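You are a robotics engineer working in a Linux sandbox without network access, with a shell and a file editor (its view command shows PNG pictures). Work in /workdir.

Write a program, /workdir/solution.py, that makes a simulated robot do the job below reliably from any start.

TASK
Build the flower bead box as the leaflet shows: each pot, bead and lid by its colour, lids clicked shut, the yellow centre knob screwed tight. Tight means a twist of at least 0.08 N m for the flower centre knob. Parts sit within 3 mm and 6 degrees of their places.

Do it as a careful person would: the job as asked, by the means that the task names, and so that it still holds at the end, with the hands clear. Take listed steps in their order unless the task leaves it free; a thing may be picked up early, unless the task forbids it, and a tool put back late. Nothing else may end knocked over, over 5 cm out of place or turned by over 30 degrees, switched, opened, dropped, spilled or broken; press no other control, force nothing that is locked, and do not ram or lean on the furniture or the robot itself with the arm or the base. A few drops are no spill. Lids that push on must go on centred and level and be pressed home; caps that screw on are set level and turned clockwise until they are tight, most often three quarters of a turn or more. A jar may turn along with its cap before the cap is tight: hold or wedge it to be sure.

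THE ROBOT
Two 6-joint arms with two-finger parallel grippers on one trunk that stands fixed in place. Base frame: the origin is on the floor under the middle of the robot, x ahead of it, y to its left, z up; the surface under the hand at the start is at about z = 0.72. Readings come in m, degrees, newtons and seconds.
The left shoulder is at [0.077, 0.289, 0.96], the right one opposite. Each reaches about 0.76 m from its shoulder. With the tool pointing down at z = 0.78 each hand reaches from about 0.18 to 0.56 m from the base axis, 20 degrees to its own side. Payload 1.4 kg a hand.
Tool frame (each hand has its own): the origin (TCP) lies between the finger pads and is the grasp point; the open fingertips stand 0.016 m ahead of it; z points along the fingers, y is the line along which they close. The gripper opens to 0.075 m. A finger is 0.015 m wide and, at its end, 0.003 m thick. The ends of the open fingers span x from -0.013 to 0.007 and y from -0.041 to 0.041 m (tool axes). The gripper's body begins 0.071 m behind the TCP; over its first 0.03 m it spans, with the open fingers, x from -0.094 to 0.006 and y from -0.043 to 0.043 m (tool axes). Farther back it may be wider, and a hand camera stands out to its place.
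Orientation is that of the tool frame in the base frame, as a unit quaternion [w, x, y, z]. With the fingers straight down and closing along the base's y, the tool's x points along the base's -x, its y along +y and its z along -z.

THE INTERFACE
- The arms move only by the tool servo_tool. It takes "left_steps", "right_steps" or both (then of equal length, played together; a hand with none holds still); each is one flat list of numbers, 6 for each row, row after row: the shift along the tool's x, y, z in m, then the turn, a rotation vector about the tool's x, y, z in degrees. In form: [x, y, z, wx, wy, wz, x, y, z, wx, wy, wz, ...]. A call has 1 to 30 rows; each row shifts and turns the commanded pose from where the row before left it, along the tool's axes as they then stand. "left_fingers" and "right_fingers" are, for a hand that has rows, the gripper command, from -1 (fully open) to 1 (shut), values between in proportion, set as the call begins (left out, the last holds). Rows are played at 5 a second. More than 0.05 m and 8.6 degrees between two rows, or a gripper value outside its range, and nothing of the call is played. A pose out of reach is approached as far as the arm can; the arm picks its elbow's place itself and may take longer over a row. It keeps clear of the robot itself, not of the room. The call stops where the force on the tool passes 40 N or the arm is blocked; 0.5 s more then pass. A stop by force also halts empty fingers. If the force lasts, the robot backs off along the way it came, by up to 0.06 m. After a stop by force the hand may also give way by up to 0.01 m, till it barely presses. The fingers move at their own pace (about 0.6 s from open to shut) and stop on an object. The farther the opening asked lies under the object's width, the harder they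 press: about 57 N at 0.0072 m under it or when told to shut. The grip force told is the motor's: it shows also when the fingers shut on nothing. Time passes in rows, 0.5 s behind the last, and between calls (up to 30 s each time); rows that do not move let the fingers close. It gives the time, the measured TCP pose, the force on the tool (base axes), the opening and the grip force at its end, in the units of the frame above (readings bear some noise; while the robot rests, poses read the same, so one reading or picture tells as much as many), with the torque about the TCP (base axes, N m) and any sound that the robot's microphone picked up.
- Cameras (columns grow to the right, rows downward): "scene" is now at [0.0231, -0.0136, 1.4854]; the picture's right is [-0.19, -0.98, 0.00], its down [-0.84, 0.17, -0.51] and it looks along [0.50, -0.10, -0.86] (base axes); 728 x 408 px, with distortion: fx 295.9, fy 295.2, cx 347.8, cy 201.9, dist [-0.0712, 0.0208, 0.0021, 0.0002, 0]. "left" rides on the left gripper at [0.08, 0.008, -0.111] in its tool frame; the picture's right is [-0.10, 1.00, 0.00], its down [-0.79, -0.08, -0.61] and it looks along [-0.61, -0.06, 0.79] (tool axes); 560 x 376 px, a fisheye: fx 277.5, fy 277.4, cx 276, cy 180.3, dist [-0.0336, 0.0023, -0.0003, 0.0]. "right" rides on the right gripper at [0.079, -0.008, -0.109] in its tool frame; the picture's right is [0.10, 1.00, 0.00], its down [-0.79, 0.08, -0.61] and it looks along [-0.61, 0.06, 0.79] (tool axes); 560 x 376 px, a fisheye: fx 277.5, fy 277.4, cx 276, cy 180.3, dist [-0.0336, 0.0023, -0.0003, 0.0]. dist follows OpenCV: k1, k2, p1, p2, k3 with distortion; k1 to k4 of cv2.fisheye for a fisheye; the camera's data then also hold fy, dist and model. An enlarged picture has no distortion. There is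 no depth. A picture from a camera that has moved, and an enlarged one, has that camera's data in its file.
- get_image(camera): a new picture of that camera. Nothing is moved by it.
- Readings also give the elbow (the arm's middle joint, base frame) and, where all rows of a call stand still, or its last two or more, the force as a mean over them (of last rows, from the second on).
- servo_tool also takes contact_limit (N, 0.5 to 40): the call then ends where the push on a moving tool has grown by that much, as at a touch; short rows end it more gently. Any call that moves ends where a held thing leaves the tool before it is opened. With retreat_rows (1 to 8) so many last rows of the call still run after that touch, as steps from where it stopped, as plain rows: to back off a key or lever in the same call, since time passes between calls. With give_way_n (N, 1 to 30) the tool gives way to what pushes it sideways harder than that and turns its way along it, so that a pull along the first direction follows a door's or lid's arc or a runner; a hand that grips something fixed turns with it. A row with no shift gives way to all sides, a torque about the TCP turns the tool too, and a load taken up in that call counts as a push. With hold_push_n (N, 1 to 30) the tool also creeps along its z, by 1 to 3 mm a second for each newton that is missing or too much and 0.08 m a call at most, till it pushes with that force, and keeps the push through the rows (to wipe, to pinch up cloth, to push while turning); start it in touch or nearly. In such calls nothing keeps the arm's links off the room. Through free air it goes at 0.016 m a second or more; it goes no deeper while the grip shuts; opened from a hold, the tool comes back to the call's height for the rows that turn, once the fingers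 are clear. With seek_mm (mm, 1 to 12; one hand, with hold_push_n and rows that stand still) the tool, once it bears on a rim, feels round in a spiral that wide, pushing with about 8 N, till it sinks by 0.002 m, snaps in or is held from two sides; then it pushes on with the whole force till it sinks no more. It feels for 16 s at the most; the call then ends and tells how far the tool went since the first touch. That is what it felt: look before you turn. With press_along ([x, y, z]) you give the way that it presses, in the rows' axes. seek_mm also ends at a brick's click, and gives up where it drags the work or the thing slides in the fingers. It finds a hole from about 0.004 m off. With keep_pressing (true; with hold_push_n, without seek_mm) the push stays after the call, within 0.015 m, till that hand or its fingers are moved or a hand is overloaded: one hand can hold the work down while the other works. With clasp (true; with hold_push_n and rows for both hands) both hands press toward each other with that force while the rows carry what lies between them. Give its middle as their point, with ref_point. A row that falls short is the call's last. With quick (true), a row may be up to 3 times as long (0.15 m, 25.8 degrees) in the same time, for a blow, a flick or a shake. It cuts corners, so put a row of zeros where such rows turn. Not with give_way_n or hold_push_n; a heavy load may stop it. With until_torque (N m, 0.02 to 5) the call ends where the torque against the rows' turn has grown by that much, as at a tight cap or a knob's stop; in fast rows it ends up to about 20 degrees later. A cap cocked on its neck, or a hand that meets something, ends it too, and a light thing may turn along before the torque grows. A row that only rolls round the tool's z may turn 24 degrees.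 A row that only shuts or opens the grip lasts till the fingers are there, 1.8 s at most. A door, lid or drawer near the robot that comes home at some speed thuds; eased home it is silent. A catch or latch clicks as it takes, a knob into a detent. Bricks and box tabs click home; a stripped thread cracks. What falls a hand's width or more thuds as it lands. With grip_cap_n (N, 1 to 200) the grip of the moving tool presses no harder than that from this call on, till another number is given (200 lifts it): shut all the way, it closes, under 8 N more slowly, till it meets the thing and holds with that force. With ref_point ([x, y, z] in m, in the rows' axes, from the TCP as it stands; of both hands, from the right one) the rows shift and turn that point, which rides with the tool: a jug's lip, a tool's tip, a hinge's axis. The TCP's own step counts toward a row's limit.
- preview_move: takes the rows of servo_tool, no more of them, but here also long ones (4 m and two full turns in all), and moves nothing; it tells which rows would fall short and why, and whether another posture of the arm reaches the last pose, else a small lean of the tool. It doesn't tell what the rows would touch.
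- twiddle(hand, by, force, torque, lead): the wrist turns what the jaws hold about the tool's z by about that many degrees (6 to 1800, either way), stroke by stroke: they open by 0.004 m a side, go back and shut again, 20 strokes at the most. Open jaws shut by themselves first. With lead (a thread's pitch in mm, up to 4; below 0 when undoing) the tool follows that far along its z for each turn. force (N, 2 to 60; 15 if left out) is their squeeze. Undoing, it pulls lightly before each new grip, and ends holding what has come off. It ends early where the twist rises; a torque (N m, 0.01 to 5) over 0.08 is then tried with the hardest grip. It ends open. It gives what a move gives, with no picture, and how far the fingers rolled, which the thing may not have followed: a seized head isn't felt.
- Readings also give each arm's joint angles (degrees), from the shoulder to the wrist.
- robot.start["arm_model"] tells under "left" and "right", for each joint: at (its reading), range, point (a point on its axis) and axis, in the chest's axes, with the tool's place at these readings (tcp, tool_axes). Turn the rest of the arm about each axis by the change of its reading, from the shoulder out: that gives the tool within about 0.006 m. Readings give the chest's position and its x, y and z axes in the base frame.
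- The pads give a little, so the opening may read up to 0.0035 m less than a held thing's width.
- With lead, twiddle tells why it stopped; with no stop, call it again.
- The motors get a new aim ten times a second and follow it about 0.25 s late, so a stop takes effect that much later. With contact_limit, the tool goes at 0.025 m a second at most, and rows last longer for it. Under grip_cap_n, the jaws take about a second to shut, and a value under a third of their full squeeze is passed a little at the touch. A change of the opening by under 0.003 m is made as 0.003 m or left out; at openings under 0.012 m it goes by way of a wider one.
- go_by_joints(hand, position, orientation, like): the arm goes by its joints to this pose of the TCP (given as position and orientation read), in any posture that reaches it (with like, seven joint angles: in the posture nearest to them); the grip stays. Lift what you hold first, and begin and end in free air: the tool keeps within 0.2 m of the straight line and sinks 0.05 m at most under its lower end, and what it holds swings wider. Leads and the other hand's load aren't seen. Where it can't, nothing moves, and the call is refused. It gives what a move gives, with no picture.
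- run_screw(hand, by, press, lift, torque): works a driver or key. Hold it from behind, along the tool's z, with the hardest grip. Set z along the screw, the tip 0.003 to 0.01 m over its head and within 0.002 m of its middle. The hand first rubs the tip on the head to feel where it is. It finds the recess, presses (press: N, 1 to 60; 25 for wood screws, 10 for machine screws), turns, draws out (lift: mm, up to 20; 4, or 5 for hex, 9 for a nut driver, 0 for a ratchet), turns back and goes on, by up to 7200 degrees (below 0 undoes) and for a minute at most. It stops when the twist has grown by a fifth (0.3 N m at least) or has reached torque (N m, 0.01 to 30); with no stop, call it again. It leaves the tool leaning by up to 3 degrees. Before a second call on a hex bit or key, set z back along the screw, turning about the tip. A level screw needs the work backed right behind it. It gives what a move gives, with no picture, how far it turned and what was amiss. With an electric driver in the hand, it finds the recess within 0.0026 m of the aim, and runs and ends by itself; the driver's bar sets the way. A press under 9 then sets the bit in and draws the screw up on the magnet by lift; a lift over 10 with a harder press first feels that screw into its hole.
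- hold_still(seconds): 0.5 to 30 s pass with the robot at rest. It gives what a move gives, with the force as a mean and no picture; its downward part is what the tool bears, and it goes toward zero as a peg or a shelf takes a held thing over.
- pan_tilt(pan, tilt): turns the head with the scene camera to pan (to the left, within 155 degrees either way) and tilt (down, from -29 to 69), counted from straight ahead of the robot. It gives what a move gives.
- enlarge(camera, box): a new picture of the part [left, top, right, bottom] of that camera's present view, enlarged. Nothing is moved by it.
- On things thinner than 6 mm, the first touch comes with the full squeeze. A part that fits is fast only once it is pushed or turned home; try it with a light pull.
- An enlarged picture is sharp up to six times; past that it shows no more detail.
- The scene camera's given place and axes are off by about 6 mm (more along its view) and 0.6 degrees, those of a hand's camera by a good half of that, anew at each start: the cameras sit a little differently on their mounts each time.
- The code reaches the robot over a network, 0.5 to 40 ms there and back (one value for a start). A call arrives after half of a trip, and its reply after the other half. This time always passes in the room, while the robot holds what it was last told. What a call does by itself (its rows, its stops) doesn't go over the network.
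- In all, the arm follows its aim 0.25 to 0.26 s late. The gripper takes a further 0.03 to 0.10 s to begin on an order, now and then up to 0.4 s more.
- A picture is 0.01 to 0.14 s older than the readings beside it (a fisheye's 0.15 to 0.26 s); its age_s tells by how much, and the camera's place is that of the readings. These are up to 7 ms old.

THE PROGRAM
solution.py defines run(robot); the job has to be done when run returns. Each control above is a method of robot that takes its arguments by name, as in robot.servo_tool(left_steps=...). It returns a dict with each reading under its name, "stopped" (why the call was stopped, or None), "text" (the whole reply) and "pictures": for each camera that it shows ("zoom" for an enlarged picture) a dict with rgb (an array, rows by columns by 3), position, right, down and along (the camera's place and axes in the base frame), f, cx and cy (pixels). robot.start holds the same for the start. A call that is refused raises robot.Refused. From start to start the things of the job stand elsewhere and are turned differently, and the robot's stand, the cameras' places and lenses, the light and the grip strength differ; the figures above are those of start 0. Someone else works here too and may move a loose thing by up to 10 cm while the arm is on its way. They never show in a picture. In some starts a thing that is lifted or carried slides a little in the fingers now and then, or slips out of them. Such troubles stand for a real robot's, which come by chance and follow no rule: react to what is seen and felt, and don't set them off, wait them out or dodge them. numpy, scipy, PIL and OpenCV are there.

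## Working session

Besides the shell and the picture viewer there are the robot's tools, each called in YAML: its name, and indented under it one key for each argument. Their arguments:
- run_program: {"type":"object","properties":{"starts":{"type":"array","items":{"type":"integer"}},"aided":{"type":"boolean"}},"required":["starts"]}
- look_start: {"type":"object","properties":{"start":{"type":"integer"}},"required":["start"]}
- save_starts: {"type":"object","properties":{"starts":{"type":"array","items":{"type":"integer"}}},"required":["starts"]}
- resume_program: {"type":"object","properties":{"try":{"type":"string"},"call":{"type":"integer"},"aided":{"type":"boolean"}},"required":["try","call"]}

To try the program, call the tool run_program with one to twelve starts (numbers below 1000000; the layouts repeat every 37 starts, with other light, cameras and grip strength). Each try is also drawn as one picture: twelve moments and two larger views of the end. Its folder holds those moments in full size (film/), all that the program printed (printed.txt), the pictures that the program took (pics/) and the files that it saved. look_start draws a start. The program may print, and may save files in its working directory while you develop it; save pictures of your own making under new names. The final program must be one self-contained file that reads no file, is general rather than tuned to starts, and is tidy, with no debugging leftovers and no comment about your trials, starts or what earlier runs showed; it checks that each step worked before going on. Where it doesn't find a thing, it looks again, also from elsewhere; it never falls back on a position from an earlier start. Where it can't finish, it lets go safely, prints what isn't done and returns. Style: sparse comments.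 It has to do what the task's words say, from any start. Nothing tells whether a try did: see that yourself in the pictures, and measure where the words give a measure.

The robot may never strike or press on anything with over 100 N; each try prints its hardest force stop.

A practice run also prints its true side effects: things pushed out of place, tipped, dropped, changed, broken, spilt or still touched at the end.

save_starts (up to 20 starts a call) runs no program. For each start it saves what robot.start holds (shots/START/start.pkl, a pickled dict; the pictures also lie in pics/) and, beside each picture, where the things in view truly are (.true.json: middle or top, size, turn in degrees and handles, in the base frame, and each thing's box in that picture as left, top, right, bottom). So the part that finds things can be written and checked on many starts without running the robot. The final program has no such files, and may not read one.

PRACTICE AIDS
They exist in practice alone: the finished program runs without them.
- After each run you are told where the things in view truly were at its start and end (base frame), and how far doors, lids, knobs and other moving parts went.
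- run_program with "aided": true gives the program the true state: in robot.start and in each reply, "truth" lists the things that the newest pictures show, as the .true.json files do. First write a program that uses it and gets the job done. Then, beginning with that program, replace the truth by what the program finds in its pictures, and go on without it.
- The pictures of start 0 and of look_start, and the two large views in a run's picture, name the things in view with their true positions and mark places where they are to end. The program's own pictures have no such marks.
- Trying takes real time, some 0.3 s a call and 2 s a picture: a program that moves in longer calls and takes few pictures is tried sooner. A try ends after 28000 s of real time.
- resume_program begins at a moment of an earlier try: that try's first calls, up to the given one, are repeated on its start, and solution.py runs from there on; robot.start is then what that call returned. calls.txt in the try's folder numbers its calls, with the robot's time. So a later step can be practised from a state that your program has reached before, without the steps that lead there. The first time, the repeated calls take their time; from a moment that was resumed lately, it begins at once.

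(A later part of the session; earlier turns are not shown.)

```bash
cd /workdir; cat src/60_plan.py src/70_job.py
```

```text
# ---------------------------------------------------------------- grips and routes

STRETCH = 42  # a lean that serves only to fetch a far part nearer
LEANS = (-28, -14, 0, 12, 24, 35, STRETCH)
CARRY = 0.79  # what is carried stays above this height
TIP_UP = 65  # degrees by which a lying bead is turned up


class Grips:
    """Ways to hold a kind of part: tool poses in the part's frame."""

    def __init__(self, ways, height, lowest, leans=LEANS, shallow=0.0):
        styles = ((18 * MM, 0, 0), (9 * MM, shallow, 5))  # spare opening, height, cost; the second for tight spots
        rows = [(*way, lean, *style) for way in ways for lean in leans for style in styles]
        self.yaw, x, self.width, cost, self.lean, self.spare, higher, extra = np.array(rows).T
        poses = tool((x, 0, height), self.yaw, self.lean) @ shift(0.5 * MM)
        bottom = apply(poses, finger(0, 1))[..., 2].min(1) - higher
        self.poses = poses @ shift(z=np.maximum((bottom - lowest) / np.cos(np.radians(self.lean)), -15 * MM))
        self.gap, self.cost = np.minimum(self.width + self.spare, OPEN), cost + extra + 6 * (self.lean == STRETCH)
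        self.points = np.array([hand_points(g) for g in self.gap])


def round_ways(width, step, first=0):
    return [(a, 0, width, 0) for a in np.arange(first, 360, step)]


GRIPS = {
    "pot": Grips([(side + a, 0, 46 * MM, abs(a) / 30) for side in (0, 180) for a in (-27, -10.5, 0, 10.5, 27)]
                 + [(a, -6 * MM, 58 * MM, 1.5) for a in (-90, 90)], 17 * MM, 10.5 * MM),
    "lid": Grips(round_ways(14 * MM, 45, 22.5), 16 * MM, 10 * MM),
    "bead": Grips(round_ways(18.7 * MM, 15), 0, -4.5 * MM, (-35, *LEANS), 2 * MM),
    "lying": Grips(round_ways(18.7 * MM, 180) + [(a, 0, 16.5 * MM, 8) for a in (-90, 90)], 0, -4.5 * MM,
                   (-30, -15, 0, 18, 35), 3 * MM),
    "knob": Grips(round_ways(30 * MM, 36), 12 * MM, 6 * MM),
    "foot": Grips(round_ways(24 * MM, 15), 30 * MM, 22 * MM),
}
KNOB_GRIP = GRIPS["knob"].poses[GRIPS["knob"].lean == 0][0]


class Planner:
    def __init__(self, table, arms):
        self.table, self.arms = table, arms
        self.site = None  # where the foot is about to go
        self.whim, self.dice = 0, np.random.default_rng(1)  # after a failure, other ways get a chance

    def effort(self, arm, poses, points, excepted=None, push=0):
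        """How awkward each tool pose is; infinite where it is out of reach or hits something."""
        q = arm.joints(poses)
        higher = arm.joints(above(poses, np.maximum(0.825 - poses[..., 2, 3], 0.045)))
        room = np.minimum(arm.room(q), arm.room(higher) + 3)
        cost = np.where(room > 5, (np.maximum(24 - room, 0) / 9) ** 2 + ((180 - tilt_of(poses)) / 20) ** 2, np.inf)
        cost += np.nan_to_num(np.maximum(arm.bend + 60 - q[..., 2], 0) / 16) ** 2  # a straight elbow wanders
        ok = np.isfinite(cost)
        if not ok.any():
            return cost
        points = np.broadcast_to(points, cost.shape + points.shape[-2:])[ok]
        hand = apply(poses[ok], points)
        clear = np.minimum(arm.plate_room(q[ok], points) + 2 * MM, self.table.back - 0.012 - hand[..., 0].max(1))
        if push:
            cost[ok] += 8 * (off_plate(apply(arm.forward(q[ok] + arm.bearing(q[ok], push)), points)) < 0)
        if excepted is not None:
            floor = np.where(self.table.off_mat(hand) < 2 * MM, MAT, TABLE)
            height = hand[..., 2] - floor
            clear = np.minimum(clear, np.where(points[..., 2] > 0, 2.4 * height, height - 5 * MM).min(1))
            for part, T in self.table.others(*excepted):
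                near = (apart(hand, origin(T)) < RADIUS[part.kind] + 0.015) & (hand[..., 2] < T[2, 3] + 0.065)
                distance = np.ones(near.shape)
                distance[near] = part.shape.distance(T, hand[near])
                clear = np.minimum(clear, distance.min(1))
        cost[ok] += np.where(clear > 2 * MM, (np.maximum(10 * MM - clear, 0) / (4 * MM)) ** 2, np.inf)
        return cost + self.whim * self.dice.random(cost.shape)

    def holding(self, arm, part, poses, check=True, push=0):
        """The effort for each of the part's poses and each grip."""
        grips = GRIPS[part.stance]
        return grips.cost / 2 + self.effort(arm, np.reshape(poses, (-1, 1, 4, 4)) @ grips.poses, grips.points,
                                            [part] if check else None, push)

    def obstacle(self, part):
        """A loose neighbour that leaves no way to take the part, if there is one."""
        grips = GRIPS[part.stance]
        loose = [other for other, _ in self.table.others(part, self.table.foot) if other.fitted is None]
        near = [None] + sorted(loose, key=lambda other: apart(origin(other.pose), origin(part.pose)))[:4]
        for n, other in enumerate(near):
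            ignored = [part, *near[:n + 1]]
            costs = [self.effort(arm, part.frame @ grips.poses, grips.points, ignored) for arm in self.arms]
            if np.isfinite(costs).any():
                return other

    def free_spots(self, part):
        """Level places with room round them, for each arm the handiest first."""
        table = self.table
        grid = np.stack(np.meshgrid(np.arange(0.25, 0.52, 0.015), np.arange(-0.45, 0.451, 0.015)), -1).reshape(-1, 2)
        room = np.full(len(grid), 0.06)
        reserved = [(table.foot, self.site)] if self.site is not None and part.kind != "foot" else []
        for other, T in table.others(part) + reserved:
            room = np.minimum(room, apart(grid, origin(T)) - RADIUS[other.kind] - RADIUS[part.kind])
        ok = (np.abs(table.off_mat(grid)) > RADIUS[part.kind] + 0.018) & (room > 0.025)
        ok &= np.abs(grid[:, 1] - table.mat_centre[1]) < 0.5
        spots = []
        for arm in self.arms:
            cost = np.where(ok, np.abs(apart(grid, arm.base) - 0.35) + 0.25 * apart(grid, origin(part.pose))
                            + 2 * (0.06 - room) + np.maximum(0.28 - grid[:, 0], 0), np.inf)
            for _ in range(3):
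                if np.isfinite(cost.min()):
                    p = grid[cost.argmin()]
                    spots.append(shift(*p, table.surface(p) + REST[part.stance]))
                    cost[apart(grid, p) < 0.06] = np.inf
        if not spots:
            raise Trouble("no room for the %s" % part)
        return np.array(spots)

    def spots_for(self, part, away_from=None):
        spots = self.free_spots(part)
        if away_from is not None:
            distance = apart(origin(spots), origin(away_from.pose))
            spots = spots[distance >= min(0.14, distance.max())]
        return (spots[:, None] @ turn("z", np.arange(0, 360, 30))).reshape(-1, 4, 4)

    def route(self, part, goals, fine):
        """The next leg: (arm, grip, pose to bring the part to, whether that is a goal)."""
        grips = GRIPS[part.stance]
        take = [self.holding(arm, part, part.frame)[0] for arm in self.arms]
        entry = raised(goals, 22 * MM * (fine and part.kind == "bead"))
        give = [self.holding(arm, part, entry, push=28 * (fine and part.kind == "lid")) for arm in self.arms]
        if fine:
            give = [np.where(grips.lean == STRETCH, np.inf, cost) for cost in give]
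        if fine and part.kind == "knob":
            swings = [len(self.sweep(arm, origin(goals[0]))) for arm in self.arms]
            upright = grips.lean == 0
            give = [np.where(upright & (n > 16), cost + (60 - n) / 5, np.inf) for n, cost in zip(swings, give)]
        best = np.inf, None
        for arm, a, b in zip(self.arms, take, give):
            goal, grip = np.unravel_index((a + b).argmin(), b.shape)
            best = min(best, ((a + b).min(), (arm, grip, goals[goal], True)), key=lambda item: item[0])
        if best[0] > 5 + self.whim:
            yaws = turn("z", np.arange(0, 360, 60 if part.stance in ("bead", "knob", "foot") else 15))
            for spot in self.free_spots(part):
                stage = [self.holding(arm, part, spot @ yaws, False) for arm in self.arms]
                onward = np.min([(s + g.min(0)).min(1) for s, g in zip(stage, give)], 0)
                for arm, a, s in zip(self.arms, take, stage):
                    total = 4 + a + s + onward[:, None]
                    i, grip = np.unravel_index(total.argmin(), total.shape)
                    best = min(best, (total.min(), (arm, grip, spot @ yaws[i], False)), key=lambda item: item[0])
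        if not np.isfinite(best[0]):
            raise Trouble("no way to bring the %s" % part)
        log("route", part, best[0], best[1][0].hand, "grip", grips.yaw[best[1][1]], grips.lean[best[1][1]], origin(best[1][2]), yaw_of(best[1][2]), best[1][3])  #D
        return best[1]

    def sweep(self, arm, centre):
        """The hand's yaws, in clockwise order, through which it can turn the knob."""
        yaws = np.degrees(np.arctan2(*(centre - arm.base)[1::-1])) + np.arange(124, -125, -4)
        poses = shift(*centre) @ turn("z", yaws) @ KNOB_GRIP
        ok = np.isfinite(self.effort(arm, poses, hand_points(52 * MM))) & (arm.room(arm.joints(poses)) > 10)
        runs = [list(run) for good, run in itertools.groupby(range(len(yaws)), ok.item) if good]
        return yaws[max(runs, key=len, default=[])]

    def views(self, arm, point, ways, distance=0.26):
        """Tool poses from which the hand camera sees a point; for each roll the nearest lean that works."""
        ahead = np.degrees(np.arctan2(*(point - arm.base)[1::-1]))
        sight = origin(arm.lens_mount) + np.array([-0.42, 0, 0.91]) * distance
        found = []
        for roll, wish in ways:
            leans = np.array(sorted(range(-25, 41, 5), key=lambda lean: abs(lean - wish)))
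            poses = tool(point, ahead + roll, leans) @ shift(*-sight)
            poses = raised(poses, np.maximum(CARRY + 0.02 + 0.1 * distance - poses[:, 2, 3], 0))
            good = np.isfinite(self.effort(arm, poses, hand_points(OPEN))) & (arm.room(arm.joints(poses)) > 10)
            found += list(poses[good][:1])
        return found
# ---------------------------------------------------------------- looking and handling

SQUEEZE = {"pot": 25, "lid": 200, "bead": 20, "knob": 20, "foot": 45}
SPREAD = {"foot": 1.0, "pot": 2.0, "lid": 3.0, "knob": 3.0}  # how roughly a sighting calibrates
YAWS = {"bead": (0,), "knob": range(0, 36, 6)}
BEAD_POSES = [np.eye(4)] + [turn("z", a) @ turn("y", b)
                            for b in (30, 60, 90) for a in range(0, 360 if b < 90 else 180, 12)]


class Worker:
    def __init__(self, robot):
        self.robot = robot
        self.arms = [Arm(robot, "left"), Arm(robot, "right")]
        self.table = Table(robot)
        self.plan = Planner(self.table, self.arms)
        self.foot = self.table.foot

    def park(self, arm):
        spot = tool((0.26, 0.49 * arm.side, 0.97), 43 * arm.side)
        if np.linalg.norm(origin(arm.pose) - origin(spot)) > 0.04:
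            arm.travel(spot, 0.86)

    def use(self, arm):
        for other in self.arms:
            if other is not arm:
                self.park(other)

    def survey(self):
        self.use(None)
        pictures = self.table.overview()
        if not self.table.find_foot(pictures):
            raise Trouble("the foot is not in view")
        found = self.table.find_loose(pictures, self.table.loose())
        for part, T in self.table.others(self.foot):
            if part.fitted is None and T[0, 3] > HIDDEN and apart(origin(T), origin(self.foot.pose)) > 0.085:
                part.pose = None
        for part, T in found.items():
            part.put(T, True)

    def scan(self, x, y):
        """Looks for missing parts with a hand camera, as where the plate hides the table."""
        arm = self.arms[int(y < 0)]
        self.use(arm)
        arm.travel(tool((x, y, 0.905), 0, -25 if x < 0.35 else 10), 0.86, gap=OPEN)
        picture = arm.look()
        arm.white = picture.white = picture.grey() if x < 0.35 else arm.white
        for part, T in self.table.find_loose([picture], [p for p in self.table.loose() if p.pose is None]).items():
            part.put(T)

    def search(self, part):
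        for x, y in itertools.product((0.29, 0.46), (0.13, -0.13, 0.36, -0.36)):
            if part.pose is None:
                self.scan(x, y)
        if part.pose is None:
            raise Trouble("the %s is not to be found" % part)

    def calibrate(self, arm, ways):
        """Views the foot from several sides. The views count only if it stood still meanwhile."""
        self.use(arm)
        before, seen = self.foot.pose, []
        for view in self.plan.views(arm, origin(before), ways):
            arm.travel(view, 0.835, gap=OPEN)
            picture = self.table.block(arm.look(origin(before), 0.125), self.foot)
            T, quality = self.table.spot_foot(picture)
            show("calibration", picture, np.eye(4) if T is None else T, quality)  #D
            if quality > 0.7:
                seen.append(arm.sighting(T))
        self.survey()
        if apart(origin(before), origin(self.foot.pose)) > 4 * MM or abs(yaw_of(inv(before) @ self.foot.pose)) > 3:
            raise Trouble("the foot has moved")
        if len(seen) < 2:
            raise Trouble("the %s hand does not see the foot" % arm.hand)
        arm.learn(seen, self.foot.pose[2, 3], self.foot.mark, self.foot.surveyed, SPREAD["foot"])

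    def find(self, picture, part, guess, reach, depth, sure=0.8):
        """Fits a part near a guess, first as it is expected to stand, then otherwise."""
        shape = self.table.assembly() if part is self.foot else part.shape
        best = picture.locate(shape, guess, reach, depth, YAWS.get(part.kind, (-4, 0, 4)), slack=ANY_TILT)
        if best[1] < sure and part.kind == "bead":
            return better(best, picture.locate(shape, guess, reach, 0.04, slack=ANY_TILT, poses=BEAD_POSES))
        if best[1] < min(sure, 0.72):
            return better(best, picture.locate(shape, guess, max(reach, 10 * MM), 0.04, (-9, 0, 9), 9, ANY_TILT))
        return best

    def sight(self, arm, part, near=False):
        """Measures a loose part with the hand camera."""
        reach = 5 * MM if near else 18 * MM
        picture = self.table.block(arm.look(origin(part.pose), RADIUS[part.kind] + reach), part)
        T, quality = self.find(picture, part, part.pose, reach, 0.015 if near else 0.04)
        if quality < 0.75 and part.kind in ("pot", "lid", "knob") and not near:
            otherwise = part.seek(picture, origin(part.pose), 35 * MM)
            T, quality = better((T, quality), (otherwise[0], otherwise[1] - 0.1))
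        show(str(part), picture, T, quality)  #D
        plain = quality > 0.8 and part.kind != "bead"  # glare may wash out a flat part's colour
        if quality < 0.62 or not plain and picture.share(part.colour, apply(T, part.shape.skin)) < 0.3:
            if part is not self.foot:
                part.pose = None
            raise Trouble("the %s is not where it was" % part)
        if apart(origin(T), origin(part.pose)) > 14 * MM:
            part.put(T)
        part.pose, height = T, float(self.table.surface(origin(T) if np.isnan(part.surveyed[0]) else part.surveyed))
        if part.kind == "bead":
            part.pose = picture.slide(T, height + REST[part.stance], 1.2 * MM)
            log("  slid", origin(part.pose) * 1e3)  #D
        elif not near and abs(T[2, 3] - height) < 6 * MM and tilt_of(T) < 5:
            part.pose = arm.learn([arm.sighting(T)], height, part.mark, part.surveyed, SPREAD[part.kind])

    def check_grip(self, arm, picture=None, weight=1.0):
        """Measures how the part sits in the fingers. Unless it has slid, its distance and turn are averaged."""
        part, guess = arm.load, arm.pose @ arm.held
        if arm.gap < arm.width / 2:
            raise Trouble("the %s has left the fingers" % part)
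        picture = picture or arm.look(origin(guess), RADIUS[part.kind] + 6 * MM)
        T, quality = self.find(picture, part, guess, 4 * MM, 0.012, 0.5 if part.kind == "bead" else 0.8)
        show("held %s" % part, picture, T, quality)  #D
        if quality < 0.5:
            raise Trouble("the %s is not seen in the fingers" % part)
        ray, step, turned = unit(origin(T) - picture.eye), origin(T) - origin(guess), rotvec(T @ inv(guess))
        steady = np.linalg.norm(np.cross(ray, step)) < 0.9 * MM and abs(ray @ step) < 4.5 * MM
        arm.trust = arm.trust * steady + weight
        back = 1 - weight / arm.trust
        log("  in hand moved along", ray @ step * 1e3, "across", np.linalg.norm(np.cross(ray, step)) * 1e3, turned.round(1), "trust", arm.trust, "gap", arm.gap * 1e3)  #D
        T = placed(spin(-back * turned * (np.linalg.norm(turned) < 4)) @ T, origin(T) - back * ray * (ray @ step))
        arm.held = inv(arm.pose) @ T
        if arm.stance != "lying" and abs((arm.grip @ arm.held)[2, 2]) < np.cos(np.radians(22)):
            raise Trouble("the %s has turned in the fingers" % part)

    def gauge(self, arm, near=None, weight=1.0):
        """Measures the foot, and the part held over it, in one picture."""
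        near = origin(arm.pose) if near is None else near
        picture = arm.look(0.6 * near + 0.4 * origin(self.foot.pose), 72 * MM)
        if arm.load:
            self.check_grip(arm, picture, weight)
            picture.blockers += [b @ inv(arm.pose @ arm.held) for b in arm.load.shape.bodies]
        shape = self.table.assembly()
        T, quality = picture.locate(shape, self.foot.pose, 8 * MM, 0.015, (-2, 0, 2))
        if quality < 0.65:
            yaws = range(-15, 16, 3) if self.table.knob.fitted is None else range(-60, 12, 3)
            T, quality = better((T, quality), picture.locate(shape, self.foot.pose, 20 * MM, 0.03, yaws))
        show("foot", picture, T, quality)  #D
        if quality < 0.55:
            raise Trouble("the foot is not where it was")
        self.foot.pose = T
        return picture

    def floor(self, arm):
        """The least height of the tool on its way."""
        if not arm.load:
            return CARRY + 0.025
        hang = arm.pose[2, 3] - apply(arm.pose @ arm.held, arm.load.shape.corners)[:, 2].min()
        return CARRY + hang + 0.025 * (arm.load is self.foot)

    def pick(self, arm, part, grip):
        """Takes the part up; gives False if it lies otherwise than the grip was planned for."""
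        stance, planned = part.stance, part.frame
        grips, step = GRIPS[stance], REPEAT[stance]
        spare = grips.spare[grip]

        def frame():
            return part.frame @ turn("z", step * round(yaw_of(inv(part.frame) @ planned) / step))

        self.use(arm)
        arm.travel(above(planned @ grips.poses[grip], 0.05, planned[:3, 2]), self.floor(arm),
                   gap=max(grips.gap[grip], 40 * MM))
        self.sight(arm, part)
        change = inv(planned) @ frame()
        if part.stance != stance or np.linalg.norm(origin(change)) > 0.018 \
                or abs(yaw_of(change)) > 20 or tilt_of(change) > 10:
            return False
        goal, way = frame() @ grips.poses[grip], frame()[:3, 2]
        arm.move(above(goal, 0.028, way), gap=grips.gap[grip])
        arm.settle(above(goal, 0.028, way), within=spare / 6, tilt=2, depth=3 * MM, tries=4)
        arm.move(shift(*way * 6 * MM) @ goal, 0.01)
        arm.settle(shift(*way * 4 * MM) @ goal, within=spare / 7, tilt=2, depth=2.5 * MM, tries=3)
        self.sight(arm, part, True)
        if part.stance != stance:
            return False
        arm.settle(frame() @ grips.poses[grip], within=1.2 * MM, tilt=1.5, tries=6)
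        arm.held, arm.grip, arm.stance, arm.spare = inv(arm.pose) @ part.pose, grips.poses[grip], stance, spare
        arm.held[1, 3], arm.trust = inv(arm.grip)[1, 3], 0.7
        arm.shut(SQUEEZE[part.kind])
        part.put(part.pose)
        if abs(arm.gap - grips.width[grip]) > 5 * MM:
            raise Trouble("the fingers did not close on the %s" % part)
        arm.load, arm.width = part, arm.gap
        arm.move(above(arm.pose, 0.045 if part is self.foot else 0.022), 0.008)
        self.check_grip(arm)
        return True

    def release(self, arm, by=12 * MM):
        arm.load.put(arm.pose @ arm.held)
        arm.load = None
        arm.set_gap(arm.gap + min(by, arm.spare))
        arm.move(above(arm.pose, 0.04), 0.01)

    def carrying(self, arm, target):
        """The tool pose that puts the held part at a pose; a round part may be turned."""
        if arm.stance == "lying":
            return target @ arm.grip @ shift(*origin(inv(arm.grip)) - origin(arm.held))
        if arm.stance in ("bead", "knob"):
            held = arm.held @ turn("x", 180 * ((arm.grip @ arm.held)[2, 2] < 0))
            return target @ turn("z", yaw_of(arm.grip) - yaw_of(inv(held))) @ inv(held)
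        return target @ inv(arm.held)

    def set_down(self, arm, target, sure=True):
        """Lowers the held part until it stands and lets go. Unless sure of the grip, it goes by feel."""
        arm.travel(raised(self.carrying(arm, target), 0.03), self.floor(arm), 0.025)
        if sure:
            self.check_grip(arm)
        goal, point = self.carrying(arm, target), origin(arm.held)
        for height in [7] if sure else [20, 13, 7]:
            arm.move(raised(goal, height * MM), 0.008)
        arm.settle(raised(goal, 4 * MM), point, 3 * MM, 1.0, 1.2 * MM, 5 if sure else 2)
        friction = arm.stick.copy()
        for height in (1 * MM, -2 * MM, -4 * MM):
            if not arm.settle(raised(goal, height), point, 5 * MM, 3.0, 1.0 * MM, 2):
                break
        arm.stick = friction
        height = (apply(arm.pose, point) - apply(goal, point))[2]
        log("  down", height * 1e3)  #D
        if sure and height > 7 * MM:
            raise Trouble("something lies where the %s was to go" % arm.load)
        arm.play([arm.q])
        self.release(arm)

    def put_away(self, arm):
        """Sets what the hand holds on a free spot."""
        part = arm.load
        if abs((arm.grip @ arm.held)[2, 2]) < np.cos(np.radians(15)):
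            arm.held = placed(inv(arm.grip), origin(arm.held))
        for height in (0, 3 * MM, 6 * MM):
            targets = raised(self.plan.spots_for(part), height)
            cost = self.plan.effort(arm, self.carrying(arm, targets), hand_points(arm.gap + arm.spare), [part])
            if np.isfinite(cost.min()):
                return self.set_down(arm, targets[cost.argmin()], False)
        raise Trouble("no room for the %s" % part)

    def set_aside(self, part, away_from=None):
        goals = functools.partial(self.plan.spots_for, part, away_from)
        self.set_down(*self.bring(part, goals, False, away_from is None))

    def bring(self, part, goals, fine, make_room=True):
        """Takes a part, by way of a free spot if need be; gives the arm that holds it and its goal."""
        for _ in range(8):
            self.search(part)
            obstacle = make_room and self.plan.obstacle(part)
            if obstacle:
                self.set_aside(obstacle, part)
                continue
            lying = part.stance == "lying" and fine
            if lying:  # tipped most of the way, a bead falls on its flat end
                wanted = raised(self.plan.spots_for(part), 0.5 * MM)
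                wanted = np.vstack([wanted @ turn("y", a) for a in (-TIP_UP, TIP_UP)])
            else:
                wanted = goals()
            arm, grip, target, final = self.plan.route(part, wanted, fine and not lying)
            if self.pick(arm, part, grip):
                if final and not lying:
                    return arm, target
                self.set_down(arm, target)
        raise Trouble("the %s does not come within reach" % part)

    def look_below(self, arm, part, guess):
        """Looks for a part that has left the fingers where it would have landed."""
        part.put(guess)
        over_foot = apart(origin(guess), origin(self.foot.pose)) < RADIUS["foot"]
        drop = guess[2, 3] - self.table.surface(origin(guess)) - REST[part.stance] - over_foot * PERCH[part.kind]
        guess = raised(guess, -max(drop, 0))
        picture = arm.look(origin(guess), RADIUS[part.kind] + 0.03)
        T, quality = self.find(picture, part, guess, 25 * MM, 0.08)
        show("lost %s" % part, picture, T, quality)  #D
        part.pose = T if quality > 0.6 else None

    def recover(self):
        """Frees both hands and looks at the table anew."""
        reply = self.robot.hold_still(seconds=1.5)
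        for arm in self.arms:
            arm.read(reply)
        for arm in self.arms:
            lost = arm.load if arm.load and arm.gap < arm.width / 2 else None
            if lost:
                arm.load, guess = None, arm.pose @ arm.held
            if not arm.load and arm.pose[2, 3] < CARRY + 0.02:
                arm.set_gap(arm.gap + 5 * MM)
            arm.regain()
            if arm.pose[2, 3] < CARRY + 0.02:
                arm.move(above(arm.pose, 0.035), 0.01)
            if lost and lost is not self.foot:
                arm.set_gap(OPEN)
                self.look_below(arm, lost, guess)
            if arm.load:
                self.put_away(arm)
        self.survey()
```

```bash
cd /workdir; cat src/50_scene.py src/80_steps.py
```

```text
# ---------------------------------------------------------------- the table

REST = {"pot": 0.0, "lid": 0.0, "bead": 8.2 * MM, "lying": 9.6 * MM, "knob": 0.0, "foot": 0.0}  # origin's height
RADIUS = {"pot": 35 * MM, "lid": 35 * MM, "bead": 10 * MM, "knob": 28 * MM, "foot": 92 * MM}
REPEAT = {"pot": 360, "lid": 360, "bead": 0.01, "lying": 180, "knob": 36, "foot": 360}  # looks the same after this turn
HOME = {"pot": 0.0, "bead": 11.2 * MM, "lid": 18.2 * MM, "knob": 39.6 * MM, "foot": 0.0}  # above its seat or the table
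PERCH = {"pot": 14 * MM, "bead": 20 * MM, "lid": 32 * MM, "knob": 45 * MM}  # about how high it lands on the foot
HIDDEN = 0.235  # nearer than this, the plate may hide a thing from the scene camera
LEVEL = (0.02, 0.02, 0.002, 0.5, 0.5, 10)
ANY_TILT = (0.02, 0.02, 0.02, 20, 20, 20)
TILTS = np.array([turn("z", way) @ turn("y", tilt) @ turn("z", -way) for tilt in range(0, 92, 13)
                  for way in np.linspace(0, 360, 1 + int(27 * np.sin(np.radians(tilt))), endpoint=False)])


def better(*fits):
    return max(fits, key=lambda fit: fit[1])


class Part:
    def __init__(self, kind, colour):
        self.kind, self.colour, self.shape = kind, colour, SHAPES[kind]
        self.pose = None
        self.surveyed = None  # its place in the scene camera, until it is touched
        self.mark = 0  # changes whenever it may have moved
        self.home = SEATS.get(colour, np.eye(4)) @ shift(z=HOME[kind])  # its place in the foot's frame
        self.fitted = None  # its pose on the foot

    def __str__(self):
        return "%s %s" % (self.colour, self.kind)

    @property
    def stance(self):
        return "lying" if self.kind == "bead" and 50 < tilt_of(self.pose) < 130 else self.kind

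    @property
    def leaning(self):
        return self.kind != "bead" and tilt_of(self.pose) > 12

    @property
    def frame(self):
        """The frame that grips are given in: level unless the part leans. A lying bead's x runs along its hole."""
        if self.leaning:
            return self.pose
        return level(self.pose @ turn("y", -90) if self.stance == "lying" else self.pose)

    def put(self, pose, surveyed=False):
        self.pose, self.mark = pose, next(Table.marks)
        self.surveyed = origin(pose)[:2] if surveyed else np.full(2, np.nan)

    def seek(self, picture, point, reach):
        """Fits the part near a point at any tilt, as when it has fallen on something."""
        shape, best = self.shape, (None, 0.0)
        turns = np.vstack([TILTS @ turn("z", yaw) for yaw in range(0, REPEAT[self.kind], 12)])
        poses = np.vstack([shift(*picture.ground(picture.project(point), MAT + height)) @ turns
                           for height in (0.015, 0.04)]) @ shift(*-shape.corners.mean(0))
        for _, T in picture.match(shape, poses, reach, 1.5 * MM)[:40]:
            T, quality = picture.fit(shape, T, 4 * MM, ANY_TILT)
            whole = len(picture.edges(shape, T)) > 0.45 * len(shape.fixed)
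            if quality > best[1] and whole and picture.share(self.colour, apply(T, shape.skin)) > 0.3:
                best = T, quality
        show("sought %s" % self, picture, np.eye(4) if best[0] is None else best[0], best[1])  #D
        return best


class Table:
    """Where the mat and the parts are."""
    marks = itertools.count(1)

    def __init__(self, robot):
        self.robot = robot
        self.foot, self.knob = Part("foot", "pink"), Part("knob", "yellow")
        self.parts = {(k, c): Part(k, c) for k in ("pot", "bead", "lid") for c in COLOURS}
        self.parts.update({("knob", "yellow"): self.knob, ("foot", "pink"): self.foot})
        self.lens = self.hues = None

    def off_mat(self, p):
        """Distance from the mat's edge, below zero on the mat."""
        p = np.asarray(p)
        return (np.abs((p[..., :2] - self.mat_centre) @ self.mat_axes) - self.mat_half).max(-1)

    def surface(self, p):
        return np.where(self.off_mat(p) < 4 * MM, MAT, TABLE)  # nothing on the table has its middle that near the mat

    def where(self, part):
        return part.pose if part.fitted is None else self.foot.pose @ part.fitted

    def others(self, *excepted):
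        return [(p, self.where(p)) for p in self.parts.values() if p not in excepted and self.where(p) is not None]

    def block(self, picture, *excepted):
        for part, T in self.others(*excepted):
            if part.fitted is None or self.foot not in excepted:
                picture.blockers += [b @ inv(T) for b in part.shape.solids or part.shape.bodies]
        return picture

    def assembly(self):
        """The foot with what is fitted on it, as one shape."""
        shape = Shape([self.foot.shape.fixed])
        shape.solids = list(self.foot.shape.solids)
        for part in self.parts.values():
            if part.fitted is not None and part.kind != "bead":
                shape.solids += [b @ inv(part.fitted) for b in part.shape.bodies]
                if part.kind != "knob":
                    shape.fixed = np.vstack([shape.fixed, moved(part.shape.fixed, part.fitted)])
        return shape

    def find_mat(self, picture):
        xs, ys = np.arange(0.2, 0.95, 0.002), np.arange(-0.8, 0.8, 0.002)
        grid = np.stack(np.broadcast_arrays(xs[:, None], ys, MAT), -1)
        uv = picture.project(grid)
        green = picture.sample(picture.mask("mat") * np.float32(1), uv)[..., 0] * picture.inside(uv) > 0.5
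        green = cv2.morphologyEx(green.astype(np.uint8), cv2.MORPH_OPEN, np.ones((3, 21), np.uint8))
        outline = max(cv2.findContours(green, cv2.RETR_EXTERNAL, cv2.CHAIN_APPROX_NONE)[0], key=cv2.contourArea)
        corners = cv2.boxPoints(cv2.minAreaRect(outline))[:, ::-1] * 0.002 + [xs[0], ys[0]]
        sides = sorted([corners[1] - corners[0], corners[2] - corners[1]], key=np.linalg.norm)
        self.mat_centre, self.mat_axes = corners.mean(0), unit(np.array(sides)).T
        self.mat_half = np.linalg.norm(sides, axis=1) / 2 + MM
        self.front, self.back = self.mat_centre[0] + np.array([-1, 1]) * self.mat_half[0]
        saturation = np.median(picture.hsv[picture.mask("mat") > 0, 1])
        self.hues = dict(HUES, teal=(*HUES["teal"][:2], saturation + 0.13))  # teal has the mat's hue

    def zoom(self, points):
        uv = self.lens.project(points)
        box = [int(v) for v in (*np.maximum(uv.min(0), 0), *np.minimum(uv.max(0), self.lens.size - 1))]
        data = self.robot.enlarge(camera="scene", box=box)["pictures"]["zoom"]
        picture = Picture(data, self.lens.white, self.hues)
        keep_picture(None, data, picture)  #D
        return picture

    def overview(self):
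        """Enlarged scene pictures that cover the work area."""
        if self.lens is None:
            self.robot.pan_tilt(pan=0, tilt=60)
            self.lens = Picture(self.robot.get_image(camera="scene")["pictures"]["scene"])
            self.find_mat(self.lens)
        rows = ((0.19, self.front + 0.08), (self.front - 0.03, self.back - 0.03))
        return [self.zoom([(x, self.mat_centre[1] + y + dy, MAT) for x in xs for dy in (-0.22, 0.22)])
                for xs in rows for y in (-0.31, 0, 0.31)]

    def patches(self, picture, colour):
        return [(p, area) for p, area, cut in picture.blobs(colour, TABLE + 15 * MM)
                if not cut and area > 0.6e-4 and 0.12 < p[0] < self.back - 0.015
                and abs(p[1] - self.mat_centre[1]) < 0.6]

    def spot_foot(self, picture):
        """Finds the ring of five colours, then the foot's edges; gives the pose and how well it fits."""
        seats = np.array([complex(*origin(T)[:2]) for T in SEATS.values()])
        dots = [np.array([complex(*p[:2]) for p, _ in self.patches(picture, c)] + [9]) for c in COLOURS]
        best = 0.09, None, None
        for i, j in itertools.combinations(range(5), 2):
            for a, b in itertools.product(dots[i][:-1], dots[j][:-1]):
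                way = np.exp(1j * np.angle((b - a) / (seats[j] - seats[i])))
                middle = (a + b - way * (seats[i] + seats[j])) / 2
                wanted = middle + way * seats
                nearest = np.array([d[np.abs(d - w).argmin()] for d, w in zip(dots, wanted)])
                misses = np.minimum(np.abs(nearest - wanted), 0.03)
                if misses.sum() < best[0]:
                    T = shift(middle.real, middle.imag, self.surface((middle.real, middle.imag)))
                    T = T @ turn("z", np.angle(way, deg=True))
                    best = misses.sum(), T, np.where(misses < 0.03, nearest, np.nan)
        _, T, found = best
        if T is None:
            return None, 0.0
        if picture.eye[2] > 1.2:
            return picture.locate(self.assembly(), T, 0.025, 0, range(-12, 13, 3), slack=LEVEL)
        seen = np.isfinite(found)
        points = origin(np.array(list(SEATS.values())))[seen]
        uv = picture.project(lift(np.c_[found.real, found.imag][seen], TABLE + 15 * MM))

        def pose(x):
            return shift(*x[:3] * MM) @ T @ spin(x[3:])

        def misfit(x):
            miss = (picture.project(apply(pose(x), points)) - uv) * picture.scale(origin(T)) / MM
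            return np.r_[miss.ravel(), x / [30, 30, 15, 3, 3, 10]]

        T = pose(least_squares(misfit, np.zeros(6), loss="soft_l1").x)
        return picture.locate(self.assembly(), T, 6 * MM, 0.04, (-2, 0, 2), 2.5)

    def find_foot(self, pictures):
        T, quality = better(*map(self.spot_foot, pictures))
        if quality > 0.4:
            self.foot.put(placed(level(T), [*origin(T)[:2], self.surface(origin(T))]), True)
            log("  foot at", origin(T), yaw_of(T), quality)  #D
        return quality > 0.4

    def readings(self, picture, colour, p, area):
        """What a patch of colour may be: (part, pose, how well it fits)."""
        for kind in ["knob"] if colour == "yellow" else ["bead"] if area < 7e-4 else ["pot", "lid"]:
            part, floor = self.parts[kind, colour], self.surface(p)
            middle = picture.ground(picture.project(p), floor + (12 if kind == "pot" else 8) * MM)
            T, quality = shift(*middle[:2], floor + REST[kind]), 0.0
            if kind == "bead":
                light = picture.sample(picture.hsv, picture.project(apply(T, part.shape.skin)))[:, 2].max()
                quality = min(area / 2.8e-4, 2.8e-4 / area) * min(light / 0.4, 1)
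            elif area > 10e-4 and part.fitted is None:
                yaws = range(0, 36 if kind == "knob" else 360, 9)
                T, quality = picture.locate(part.shape, T, 12 * MM, 0, yaws, slack=LEVEL)
                show(str(part), picture, T, quality)  #D
            if quality > 0.45 and part.fitted is None:
                yield part, T, quality
            if quality > 0.9:
                break

    def find_loose(self, pictures, wanted):
        """The best sighting of each wanted part. What stands clear of the foot is tried first."""
        patches = [(picture, colour, p, area) for picture in pictures for colour in COLOURS + ("yellow",)
                   for p, area in self.patches(picture, colour)
                   if apart(p, picture.eye) < 1.3 * (picture.eye[2] - TABLE)]
        readings = [reading for patch in patches if apart(patch[2], origin(self.foot.pose)) > 0.08
                    for reading in self.readings(*patch)]
        found = {}

        def free(colour, p, least=0):
            return all(apart(p, origin(T)) > 0.025 for part, (T, quality) in found.items()
                       if part.colour == colour and quality > least)

        for part, T, quality in sorted(readings, key=lambda item: -item[2] - 0.15 * (item[0].kind == "pot")):
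            if free(part.colour, origin(T)):  # a lid's outline fits a pot's rim as well, hence the pot's lead
                found.setdefault(part, (T, quality))
        for part, (picture, colour, p, area) in itertools.product(wanted, patches):
            if part.kind != "bead" and part.colour == colour and found.get(part, (None, 0))[1] < 0.8:
                if area > 5e-4 and free(colour, p, 0.8):
                    fit = part.seek(picture, p, 25 * MM)
                    found.update({part: fit} if fit[1] > 0.8 else {})
        return {part: found[part][0] for part in wanted if part in found}

    def loose(self):
        return [part for part in self.parts.values() if part.fitted is None and part is not self.foot]
# ---------------------------------------------------------------- the leaflet's steps

# Heights above a part's place, in mm: where it first meets the foot, how far it is lowered, and how far it must get.
ENTRY = {"pot": (6.5, 0.5, 4.5), "bead": (19.0, 12.0, 15.5), "lid": (5.8, 2.5, 4.6), "knob": (9.0, 6.0, 8.4)}
PLAY = {"pot": 0.9 * MM, "bead": 1.0 * MM, "lid": 0.75 * MM, "knob": 0.75 * MM}  # how far out of line it may enter
TWIST = 0.18  # N m beyond the wrist's own friction; 0.08 is tight


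def seated(part, off, slack=1):
    """Whether a pose, relative to the part's place, counts as in place."""
    aside, height, tilt, yaw = np.array([apart(origin(off), (0, 0)) / MM, abs(off[2, 3]) / MM,
                                         90 - abs(90 - tilt_of(off)), abs(yaw_of(off))]) / slack
    if part.kind == "bead":
        return aside < 3 and height < 3 and tilt < 15
    return aside < 2.6 and height < (3 if part.kind == "lid" else 2) and tilt < 2.5 and (yaw < 5 or part.kind == "knob")


class Job(Worker):
    def __init__(self, robot):
        super().__init__(robot)
        self.site = None  # where the foot was stood
        self.clicked = set()
        self.askew = self.tight = False  # the knob

    def prepare(self):
        self.survey()
        for arm in self.arms:
            if not arm.sightings:
                self.scan(0.29, 0.13 * arm.side)
                if not arm.find_fingertips():
                    raise Trouble("the fingertips are not seen")
                self.calibrate(arm, ((0, 10), (45, 15), (90, 0), (0, 30), (-45, 5), (-85, 10)))

    def place_foot(self):
        """Stands the foot where both hands reach all its seats, clear of the mat's edge."""
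        table = self.table
        x = min(0.335, table.front - 0.098) if table.front > 0.385 else table.front + 0.068

        def in_the_way(y):
            return [part for part, T in sorted(table.others(self.foot), key=lambda item: -item[1][0, 3])
                    if apart(origin(T), (x, y)) < 0.112 + RADIUS[part.kind] or T[0, 3] < HIDDEN - 0.01]

        def trouble_at(y):
            swing = max(len(self.plan.sweep(arm, np.array([x + 0.015, y, MAT + HOME["knob"]]))) for arm in self.arms)
            return len(in_the_way(y)) + 20 * abs(y) + 3 * (swing < 40)

        y = min(np.arange(-0.03, 0.031, 0.01), key=trouble_at)
        self.plan.site = site = shift(x, y, table.surface((x, y)))
        for part in in_the_way(y):
            self.set_aside(part)
        if apart(origin(self.foot.pose), (x, y)) > 0.015:
            yaws = 72 * np.floor(yaw_of(self.foot.pose) / 72) + np.array([0, 72])
            self.set_down(*self.bring(self.foot, lambda: site @ turn("z", yaws), False))
            self.survey()
        if apart(origin(self.foot.pose), (x, y)) > 0.025:
            raise Trouble("the foot does not stand in its place")
        for arm in self.arms[::-1]:
            self.calibrate(arm, ((80, 0), (0, -10), (-80, 0)))
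        self.site, self.plan.site = site, None

    def measure(self, picture, part, home):
        """The part's pose in the picture relative to a place on the foot, and how well it fits there."""
        place = self.foot.pose @ home
        T, quality = picture.locate(part.shape, place, 3 * MM, 0.012, YAWS.get(part.kind, (-2, 2)))
        show("fitted %s" % part, picture, T, quality)  #D
        if part.kind == "bead":
            T = picture.slide(T, place[2, 3])
        return inv(place) @ T, quality

    def check_pot(self, picture, pot):
        place = self.table.where(pot)
        T, quality = picture.locate(pot.shape, place, 3 * MM, 0, (-2, 2), slack=(2e-3, 2e-3, 3e-5, 0.05, 0.05, 2))
        show("seated %s" % pot, picture, T, quality)  #D
        if quality < 0.66:
            pot.fitted, pot.pose = None, place
            raise Trouble("the %s has left its seat" % pot)

    def line_up(self, arm, spun, height, aside):
        """Brings the held part to hang just over its place; gives the tool's pose with the part in place."""
        part = arm.load

        def goal(over):
            return self.carrying(arm, raised(self.foot.pose @ part.home, over) @ turn("z", spun)) @ shift(aside)

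        def underside():
            return origin(arm.held) - inv(arm.pose)[:3, 2] * REST[part.kind]

        arm.travel(goal(height + 0.02), self.floor(arm), 0.025)
        picture = self.gauge(arm)
        if part.kind in ("bead", "lid"):
            self.check_pot(picture, self.table.parts["pot", part.colour])
        arm.move(goal(height + 5 * MM), 0.008)
        for tries in range(6):
            arm.settle(goal(height), underside(), PLAY[part.kind] * 0.65, 1.2, 1.0 * MM, 8)
            self.gauge(arm, weight=0.3)
            miss = apply(goal(height), underside()) - apply(arm.pose, underside())
            log("  miss", miss * 1e3, rotvec(goal(0) @ inv(arm.pose)).round(1))  #D
            worst = max(np.hypot(*miss[:2]) / PLAY[part.kind], abs(miss[2]) / (2 * MM),
                        tilt_of(goal(0) @ inv(arm.pose)) / (4 if part.kind == "bead" else 2))
            if worst < 1 + 0.1 * tries:
                return goal(0), underside()
            if tries % 2:
                arm.anchor()
        raise Trouble("the %s does not line up" % part)

    def insert(self, arm, spun):
        """Lowers the held part into its place in short steps, keeping in line."""
        part = arm.load
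        entry, end, needed = np.array(ENTRY[part.kind]) * MM
        for aside in np.array([0, 1.1, -1.1]) * PLAY[part.kind]:  # its distance from the camera is the least sure
            goal, point = self.line_up(arm, spun, entry + (3.5 if part.kind == "bead" else 2.5) * MM, aside)
            friction = arm.stick.copy()
            for height in np.linspace(entry, end, int((entry - end) / (2.5 * MM)) + 2):
                arm.settle(raised(goal, height), point, 0.7 * MM, 2.0, 1.0 * MM, 3)
                if (apply(arm.pose, point) - apply(goal, point))[2] > height + 3 * MM:
                    break
            if (apply(arm.pose, point) - apply(goal, point))[2] > needed - MM:
                arm.push(3)
            arm.stick = friction
            self.gauge(arm, weight=0.3)
            off = origin(inv(self.foot.pose @ part.home) @ arm.pose @ arm.held)
            log("  sunk", off * 1e3, "by arm", (apply(arm.pose, point) - apply(goal, point)) * 1e3)  #D
            if off[2] < needed and np.hypot(*off[:2]) < 3 * MM:
                return
            arm.move(raised(arm.pose, 0.02), 0.008)
        raise Trouble("the %s does not go in" % part)

    def click(self, arm):
        """Sets the held lid on and pushes, harder and harder, until it is heard to snap in."""
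        lid, before = arm.load, arm.snaps
        for _ in range(3):
            self.insert(arm, 0)
            try:
                for force in range(10, 35, 3):
                    if arm.snaps == before and lid not in self.clicked:
                        arm.push(force)
                        log("  press", force, arm.reply[arm.hand + "_wrist_force"], origin(inv(self.foot.pose @ lid.home) @ arm.pose @ arm.held) * 1e3)  #D
                arm.play([arm.q] * 2)
            except Trouble:
                if arm.snaps == before:
                    raise
                arm.set_gap(arm.gap + 12 * MM)
                arm.regain()
            if arm.snaps > before or lid in self.clicked:
                return self.clicked.add(lid)
            arm.move(raised(arm.pose, 0.02), 0.008)
        raise Trouble("the %s does not click" % lid)

    def inspect(self, arm, part, from_here=True):
        """Checks from up to three sides that the part sits in its place."""
        place = origin(self.foot.pose @ part.home)
        views = self.plan.views(arm, place + [0, 0, 0.02], ((0, -20), (70, -10), (-70, -10)), 0.15)[:2]
        for view in [None] * (from_here or not views) + views:
            if view is not None:
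                self.use(arm)
                arm.travel(view, CARRY + 0.025, gap=OPEN)
            picture = self.gauge(arm, place)
            off, quality = self.measure(picture, part, part.home)
            log("FITTED", part, quality, (origin(off) * 1e3).round(2), rotvec(off).round(1))  #D
            if quality > 0.55 and seated(part, off):
                part.fitted = part.home
                return True
        T, quality = self.find(picture, part, self.foot.pose @ part.home, 18 * MM, 0.04)
        part.pose = T if quality > 0.55 else None
        return False

    def fit(self, part):
        def goals():
            return self.foot.pose @ part.home @ turn("z", np.arange(0, 360, 15 if part.kind == "bead" else 360))

        near = part.pose is not None and apart(origin(part.pose), origin(goals()[0])) < 8 * MM
        if near and not part.leaning and (part.kind != "lid" or part in self.clicked):
            if self.inspect(self.arms[int(part.pose[1, 3] < 0)], part, False):
                return
        arm, target = self.bring(part, goals, True)
        if part.kind == "lid":
            self.click(arm)
        else:
            self.insert(arm, yaw_of(inv(goals()[0]) @ target) if part.kind == "bead" else 0)
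        self.release(arm, 4.5 * MM if part.kind == "bead" else 12 * MM)
        if not self.inspect(arm, part):
            raise Trouble("the %s does not sit in its place" % part)

    def swing(self, arm):
        yaws = self.plan.sweep(arm, origin(self.foot.pose @ self.table.knob.home))
        if len(yaws) < 12:
            raise Trouble("no room to turn the knob")
        return yaws[0], yaws[-1]

    def start_knob(self):
        """Sets the knob on the stud and gives it a first turn; gives the arm that holds it."""
        knob = self.table.knob
        arm, _ = self.bring(knob, lambda: self.foot.pose @ knob.home @ turn("z", np.arange(0, 360, 12)), True)
        first, last = self.swing(arm)
        self.insert(arm, first - 10 - yaw_of(self.foot.pose) - yaw_of(arm.grip) + yaw_of(KNOB_GRIP))
        knob.fitted, arm.load = inv(self.foot.pose) @ arm.pose @ arm.held, None
        arm.follow(self.arc(arm, first - 10, last), 0.035, push=5)
        return arm

    def arc(self, arm, start, end, over=0.0):
        centre = origin(self.foot.pose @ shift(z=self.table.knob.fitted[2, 3] + over))
        yaws = np.linspace(start, end, int(abs(start - end) / 3) + 2)
        return arm.joints(shift(*centre) @ turn("z", yaws) @ KNOB_GRIP)

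    def regrip(self, arm, first):
        """Opens, turns the hand back, measures the knob and takes it again; gives the hand's yaw."""
        knob = self.table.knob
        if apart(origin(arm.pose), origin(self.foot.pose)) < 0.01 and arm.pose[2, 3] < self.foot.pose[2, 3] + 0.075:
            arm.ease(52 * MM)
            now = first - (first - yaw_of(arm.pose @ inv(KNOB_GRIP)) + 30) % 360 + 30
            arm.follow(np.vstack([arm.q, self.arc(arm, now, first - 15, 4 * MM)]), 0.038)
            arm.anchor()
        else:
            self.use(arm)
            arm.travel(arm.true(self.arc(arm, first - 15, first - 15, 0.03)[0]), CARRY + 0.04, gap=52 * MM)
        picture = self.gauge(arm)
        on_axis = shift(z=knob.fitted[2, 3])
        off, quality = self.measure(picture, knob, on_axis)
        log("KNOB", quality, origin(on_axis @ off) * 1e3, tilt_of(off), yaw_of(self.foot.pose))  #D
        if quality < 0.55 or apart(origin(off), (0, 0)) > 3 * MM or tilt_of(off) > 4:
            if self.askew:  # seen twice: only then is it safe to lift
                knob.fitted, knob.pose = None, self.foot.pose @ on_axis @ off
            self.askew = not self.askew
            raise Trouble("the knob does not sit on the stud")
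        self.askew = False
        knob.fitted = on_axis @ shift(z=off[2, 3]) @ turn("z", yaw_of(off))
        yaw = first - (first - yaw_of(self.foot.pose @ knob.fitted)) % 36
        goal = arm.true(self.arc(arm, yaw, yaw)[0])
        arm.move(raised(goal, 1.5 * MM), 0.03)
        arm.settle(raised(goal, MM), within=1.6 * MM, tilt=2, tries=5)
        arm.shut(SQUEEZE["knob"])
        if abs(arm.gap - 30.5 * MM) > 4 * MM:
            raise Trouble("the fingers did not close on the knob")
        return yaw

    def stroke(self, arm, start, end, step, push, idle):
        """Turns the knob in steps until the twist rises over the idle one; tells whether it did."""
        stops = np.linspace(start, end, int((start - end) / step) + 2)
        for start, end in zip(stops, stops[1:]):
            arm.follow(self.arc(arm, start, end), 0.038, push=push)
            twist = arm.reply[arm.hand + "_moment"][2]
            log("  turn", arm.q[5].round(), (arm.aim - arm.q)[5].round(2), twist, arm.reply[arm.hand + "_wrist_force"])  #D
            if twist - np.median(idle) > TWIST:
                arm.play([arm.aim] * 5)
                log("  again", (arm.aim - arm.q)[5].round(2), arm.reply[arm.hand + "_moment"][2], np.median(idle))  #D
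                if arm.reply[arm.hand + "_moment"][2] - np.median(idle) > 0.85 * TWIST:
                    return True
            elif twist - np.median(idle) < TWIST / 2.5:
                idle.append(twist)
        return False

    def screw_knob(self):
        """Turns the knob down stroke by stroke, pressing harder if it does not sink or the foot turns along."""
        knob = self.table.knob
        if knob.fitted is None:
            arm = self.start_knob()
        else:
            arm = max(self.arms, key=lambda arm: len(self.plan.sweep(arm, origin(self.table.where(knob)))))
        first, last = self.swing(arm)
        idle, heights, push, turned = [0.07], [], 5, 0
        for _ in range(30):
            heading = yaw_of(self.foot.pose)
            yaw = self.regrip(arm, first)
            heights.append(knob.fitted[2, 3] - HOME["knob"])
            low = heights[-1] < 1.3 * MM
            stalled = not low and turned > 400 and heights[0] - heights[-1] < 0.5 * MM
            turned += yaw - last
            if stalled or abs(wrap(heading - yaw_of(self.foot.pose))) > 4:
                push = min(push + 3, 14)
            if self.stroke(arm, yaw, last, 10 if low else 100, push, idle) and low:
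                arm.ease(52 * MM)
                arm.move(raised(arm.pose, 0.03), 0.01)
                self.tight = self.inspect(arm, knob)
                if self.tight:
                    return
                raise Trouble("the knob does not sit in its place")
        raise Trouble("the knob does not get tight")

    def undone(self):
        """What is left of the job, in the leaflet's order."""
        parts = [self.table.parts[kind, colour] for kind in ("pot", "bead", "lid") for colour in COLOURS]
        bare = all(part.fitted is None for part in parts)
        astray = self.site is None or bare and apart(origin(self.foot.pose), origin(self.site)) > 0.03
        return ([("finding the parts", self.prepare)] * (not all(arm.sightings for arm in self.arms))
                + [("the foot", self.place_foot)] * bool(astray)
                + [("the %s" % part, functools.partial(self.fit, part)) for part in parts if part.fitted is None]
                + [("the knob", self.screw_knob)] * (not self.tight))

    def build(self):
        failures, upset = collections.Counter(), False
        while self.undone():
            name, step = self.undone()[0]
            log("STEP", name, "real", round(time.time() - T0), "cpu", round(time.process_time()))  #D
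            try:
                self.plan.whim = 1.5 * max(failures[name] - 1, 0)
                if upset:
                    self.recover()
                else:
                    step()
                    checkpoint(self, name.replace(" ", ""))  #D
                upset = False
            except Trouble as trouble:
                print("Trouble with %s: %s" % (name, trouble))
                log("TROUBLE", trouble)  #D
                failures[name] += 1
                upset = True
                if failures[name] > 7:
                    raise

    def let_go(self):
        """Leaves nothing in the hands and draws them back."""
        for arm in self.arms:
            for action in (arm.regain, lambda: arm.load and self.put_away(arm),
                           lambda: arm.set_gap(arm.gap + 12 * MM), lambda: self.park(arm)):
                try:
                    action()
                except (Trouble, self.robot.Refused):
                    pass


def run(robot):
    job = Job(robot)
    try:
        job.build()
        print("The box is built.")
    except (Trouble, robot.Refused) as trouble:
        print("Stopped: %s. Not done: %s." % (trouble, ", ".join(name for name, _ in job.undone())))
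    finally:
        job.let_go()
```

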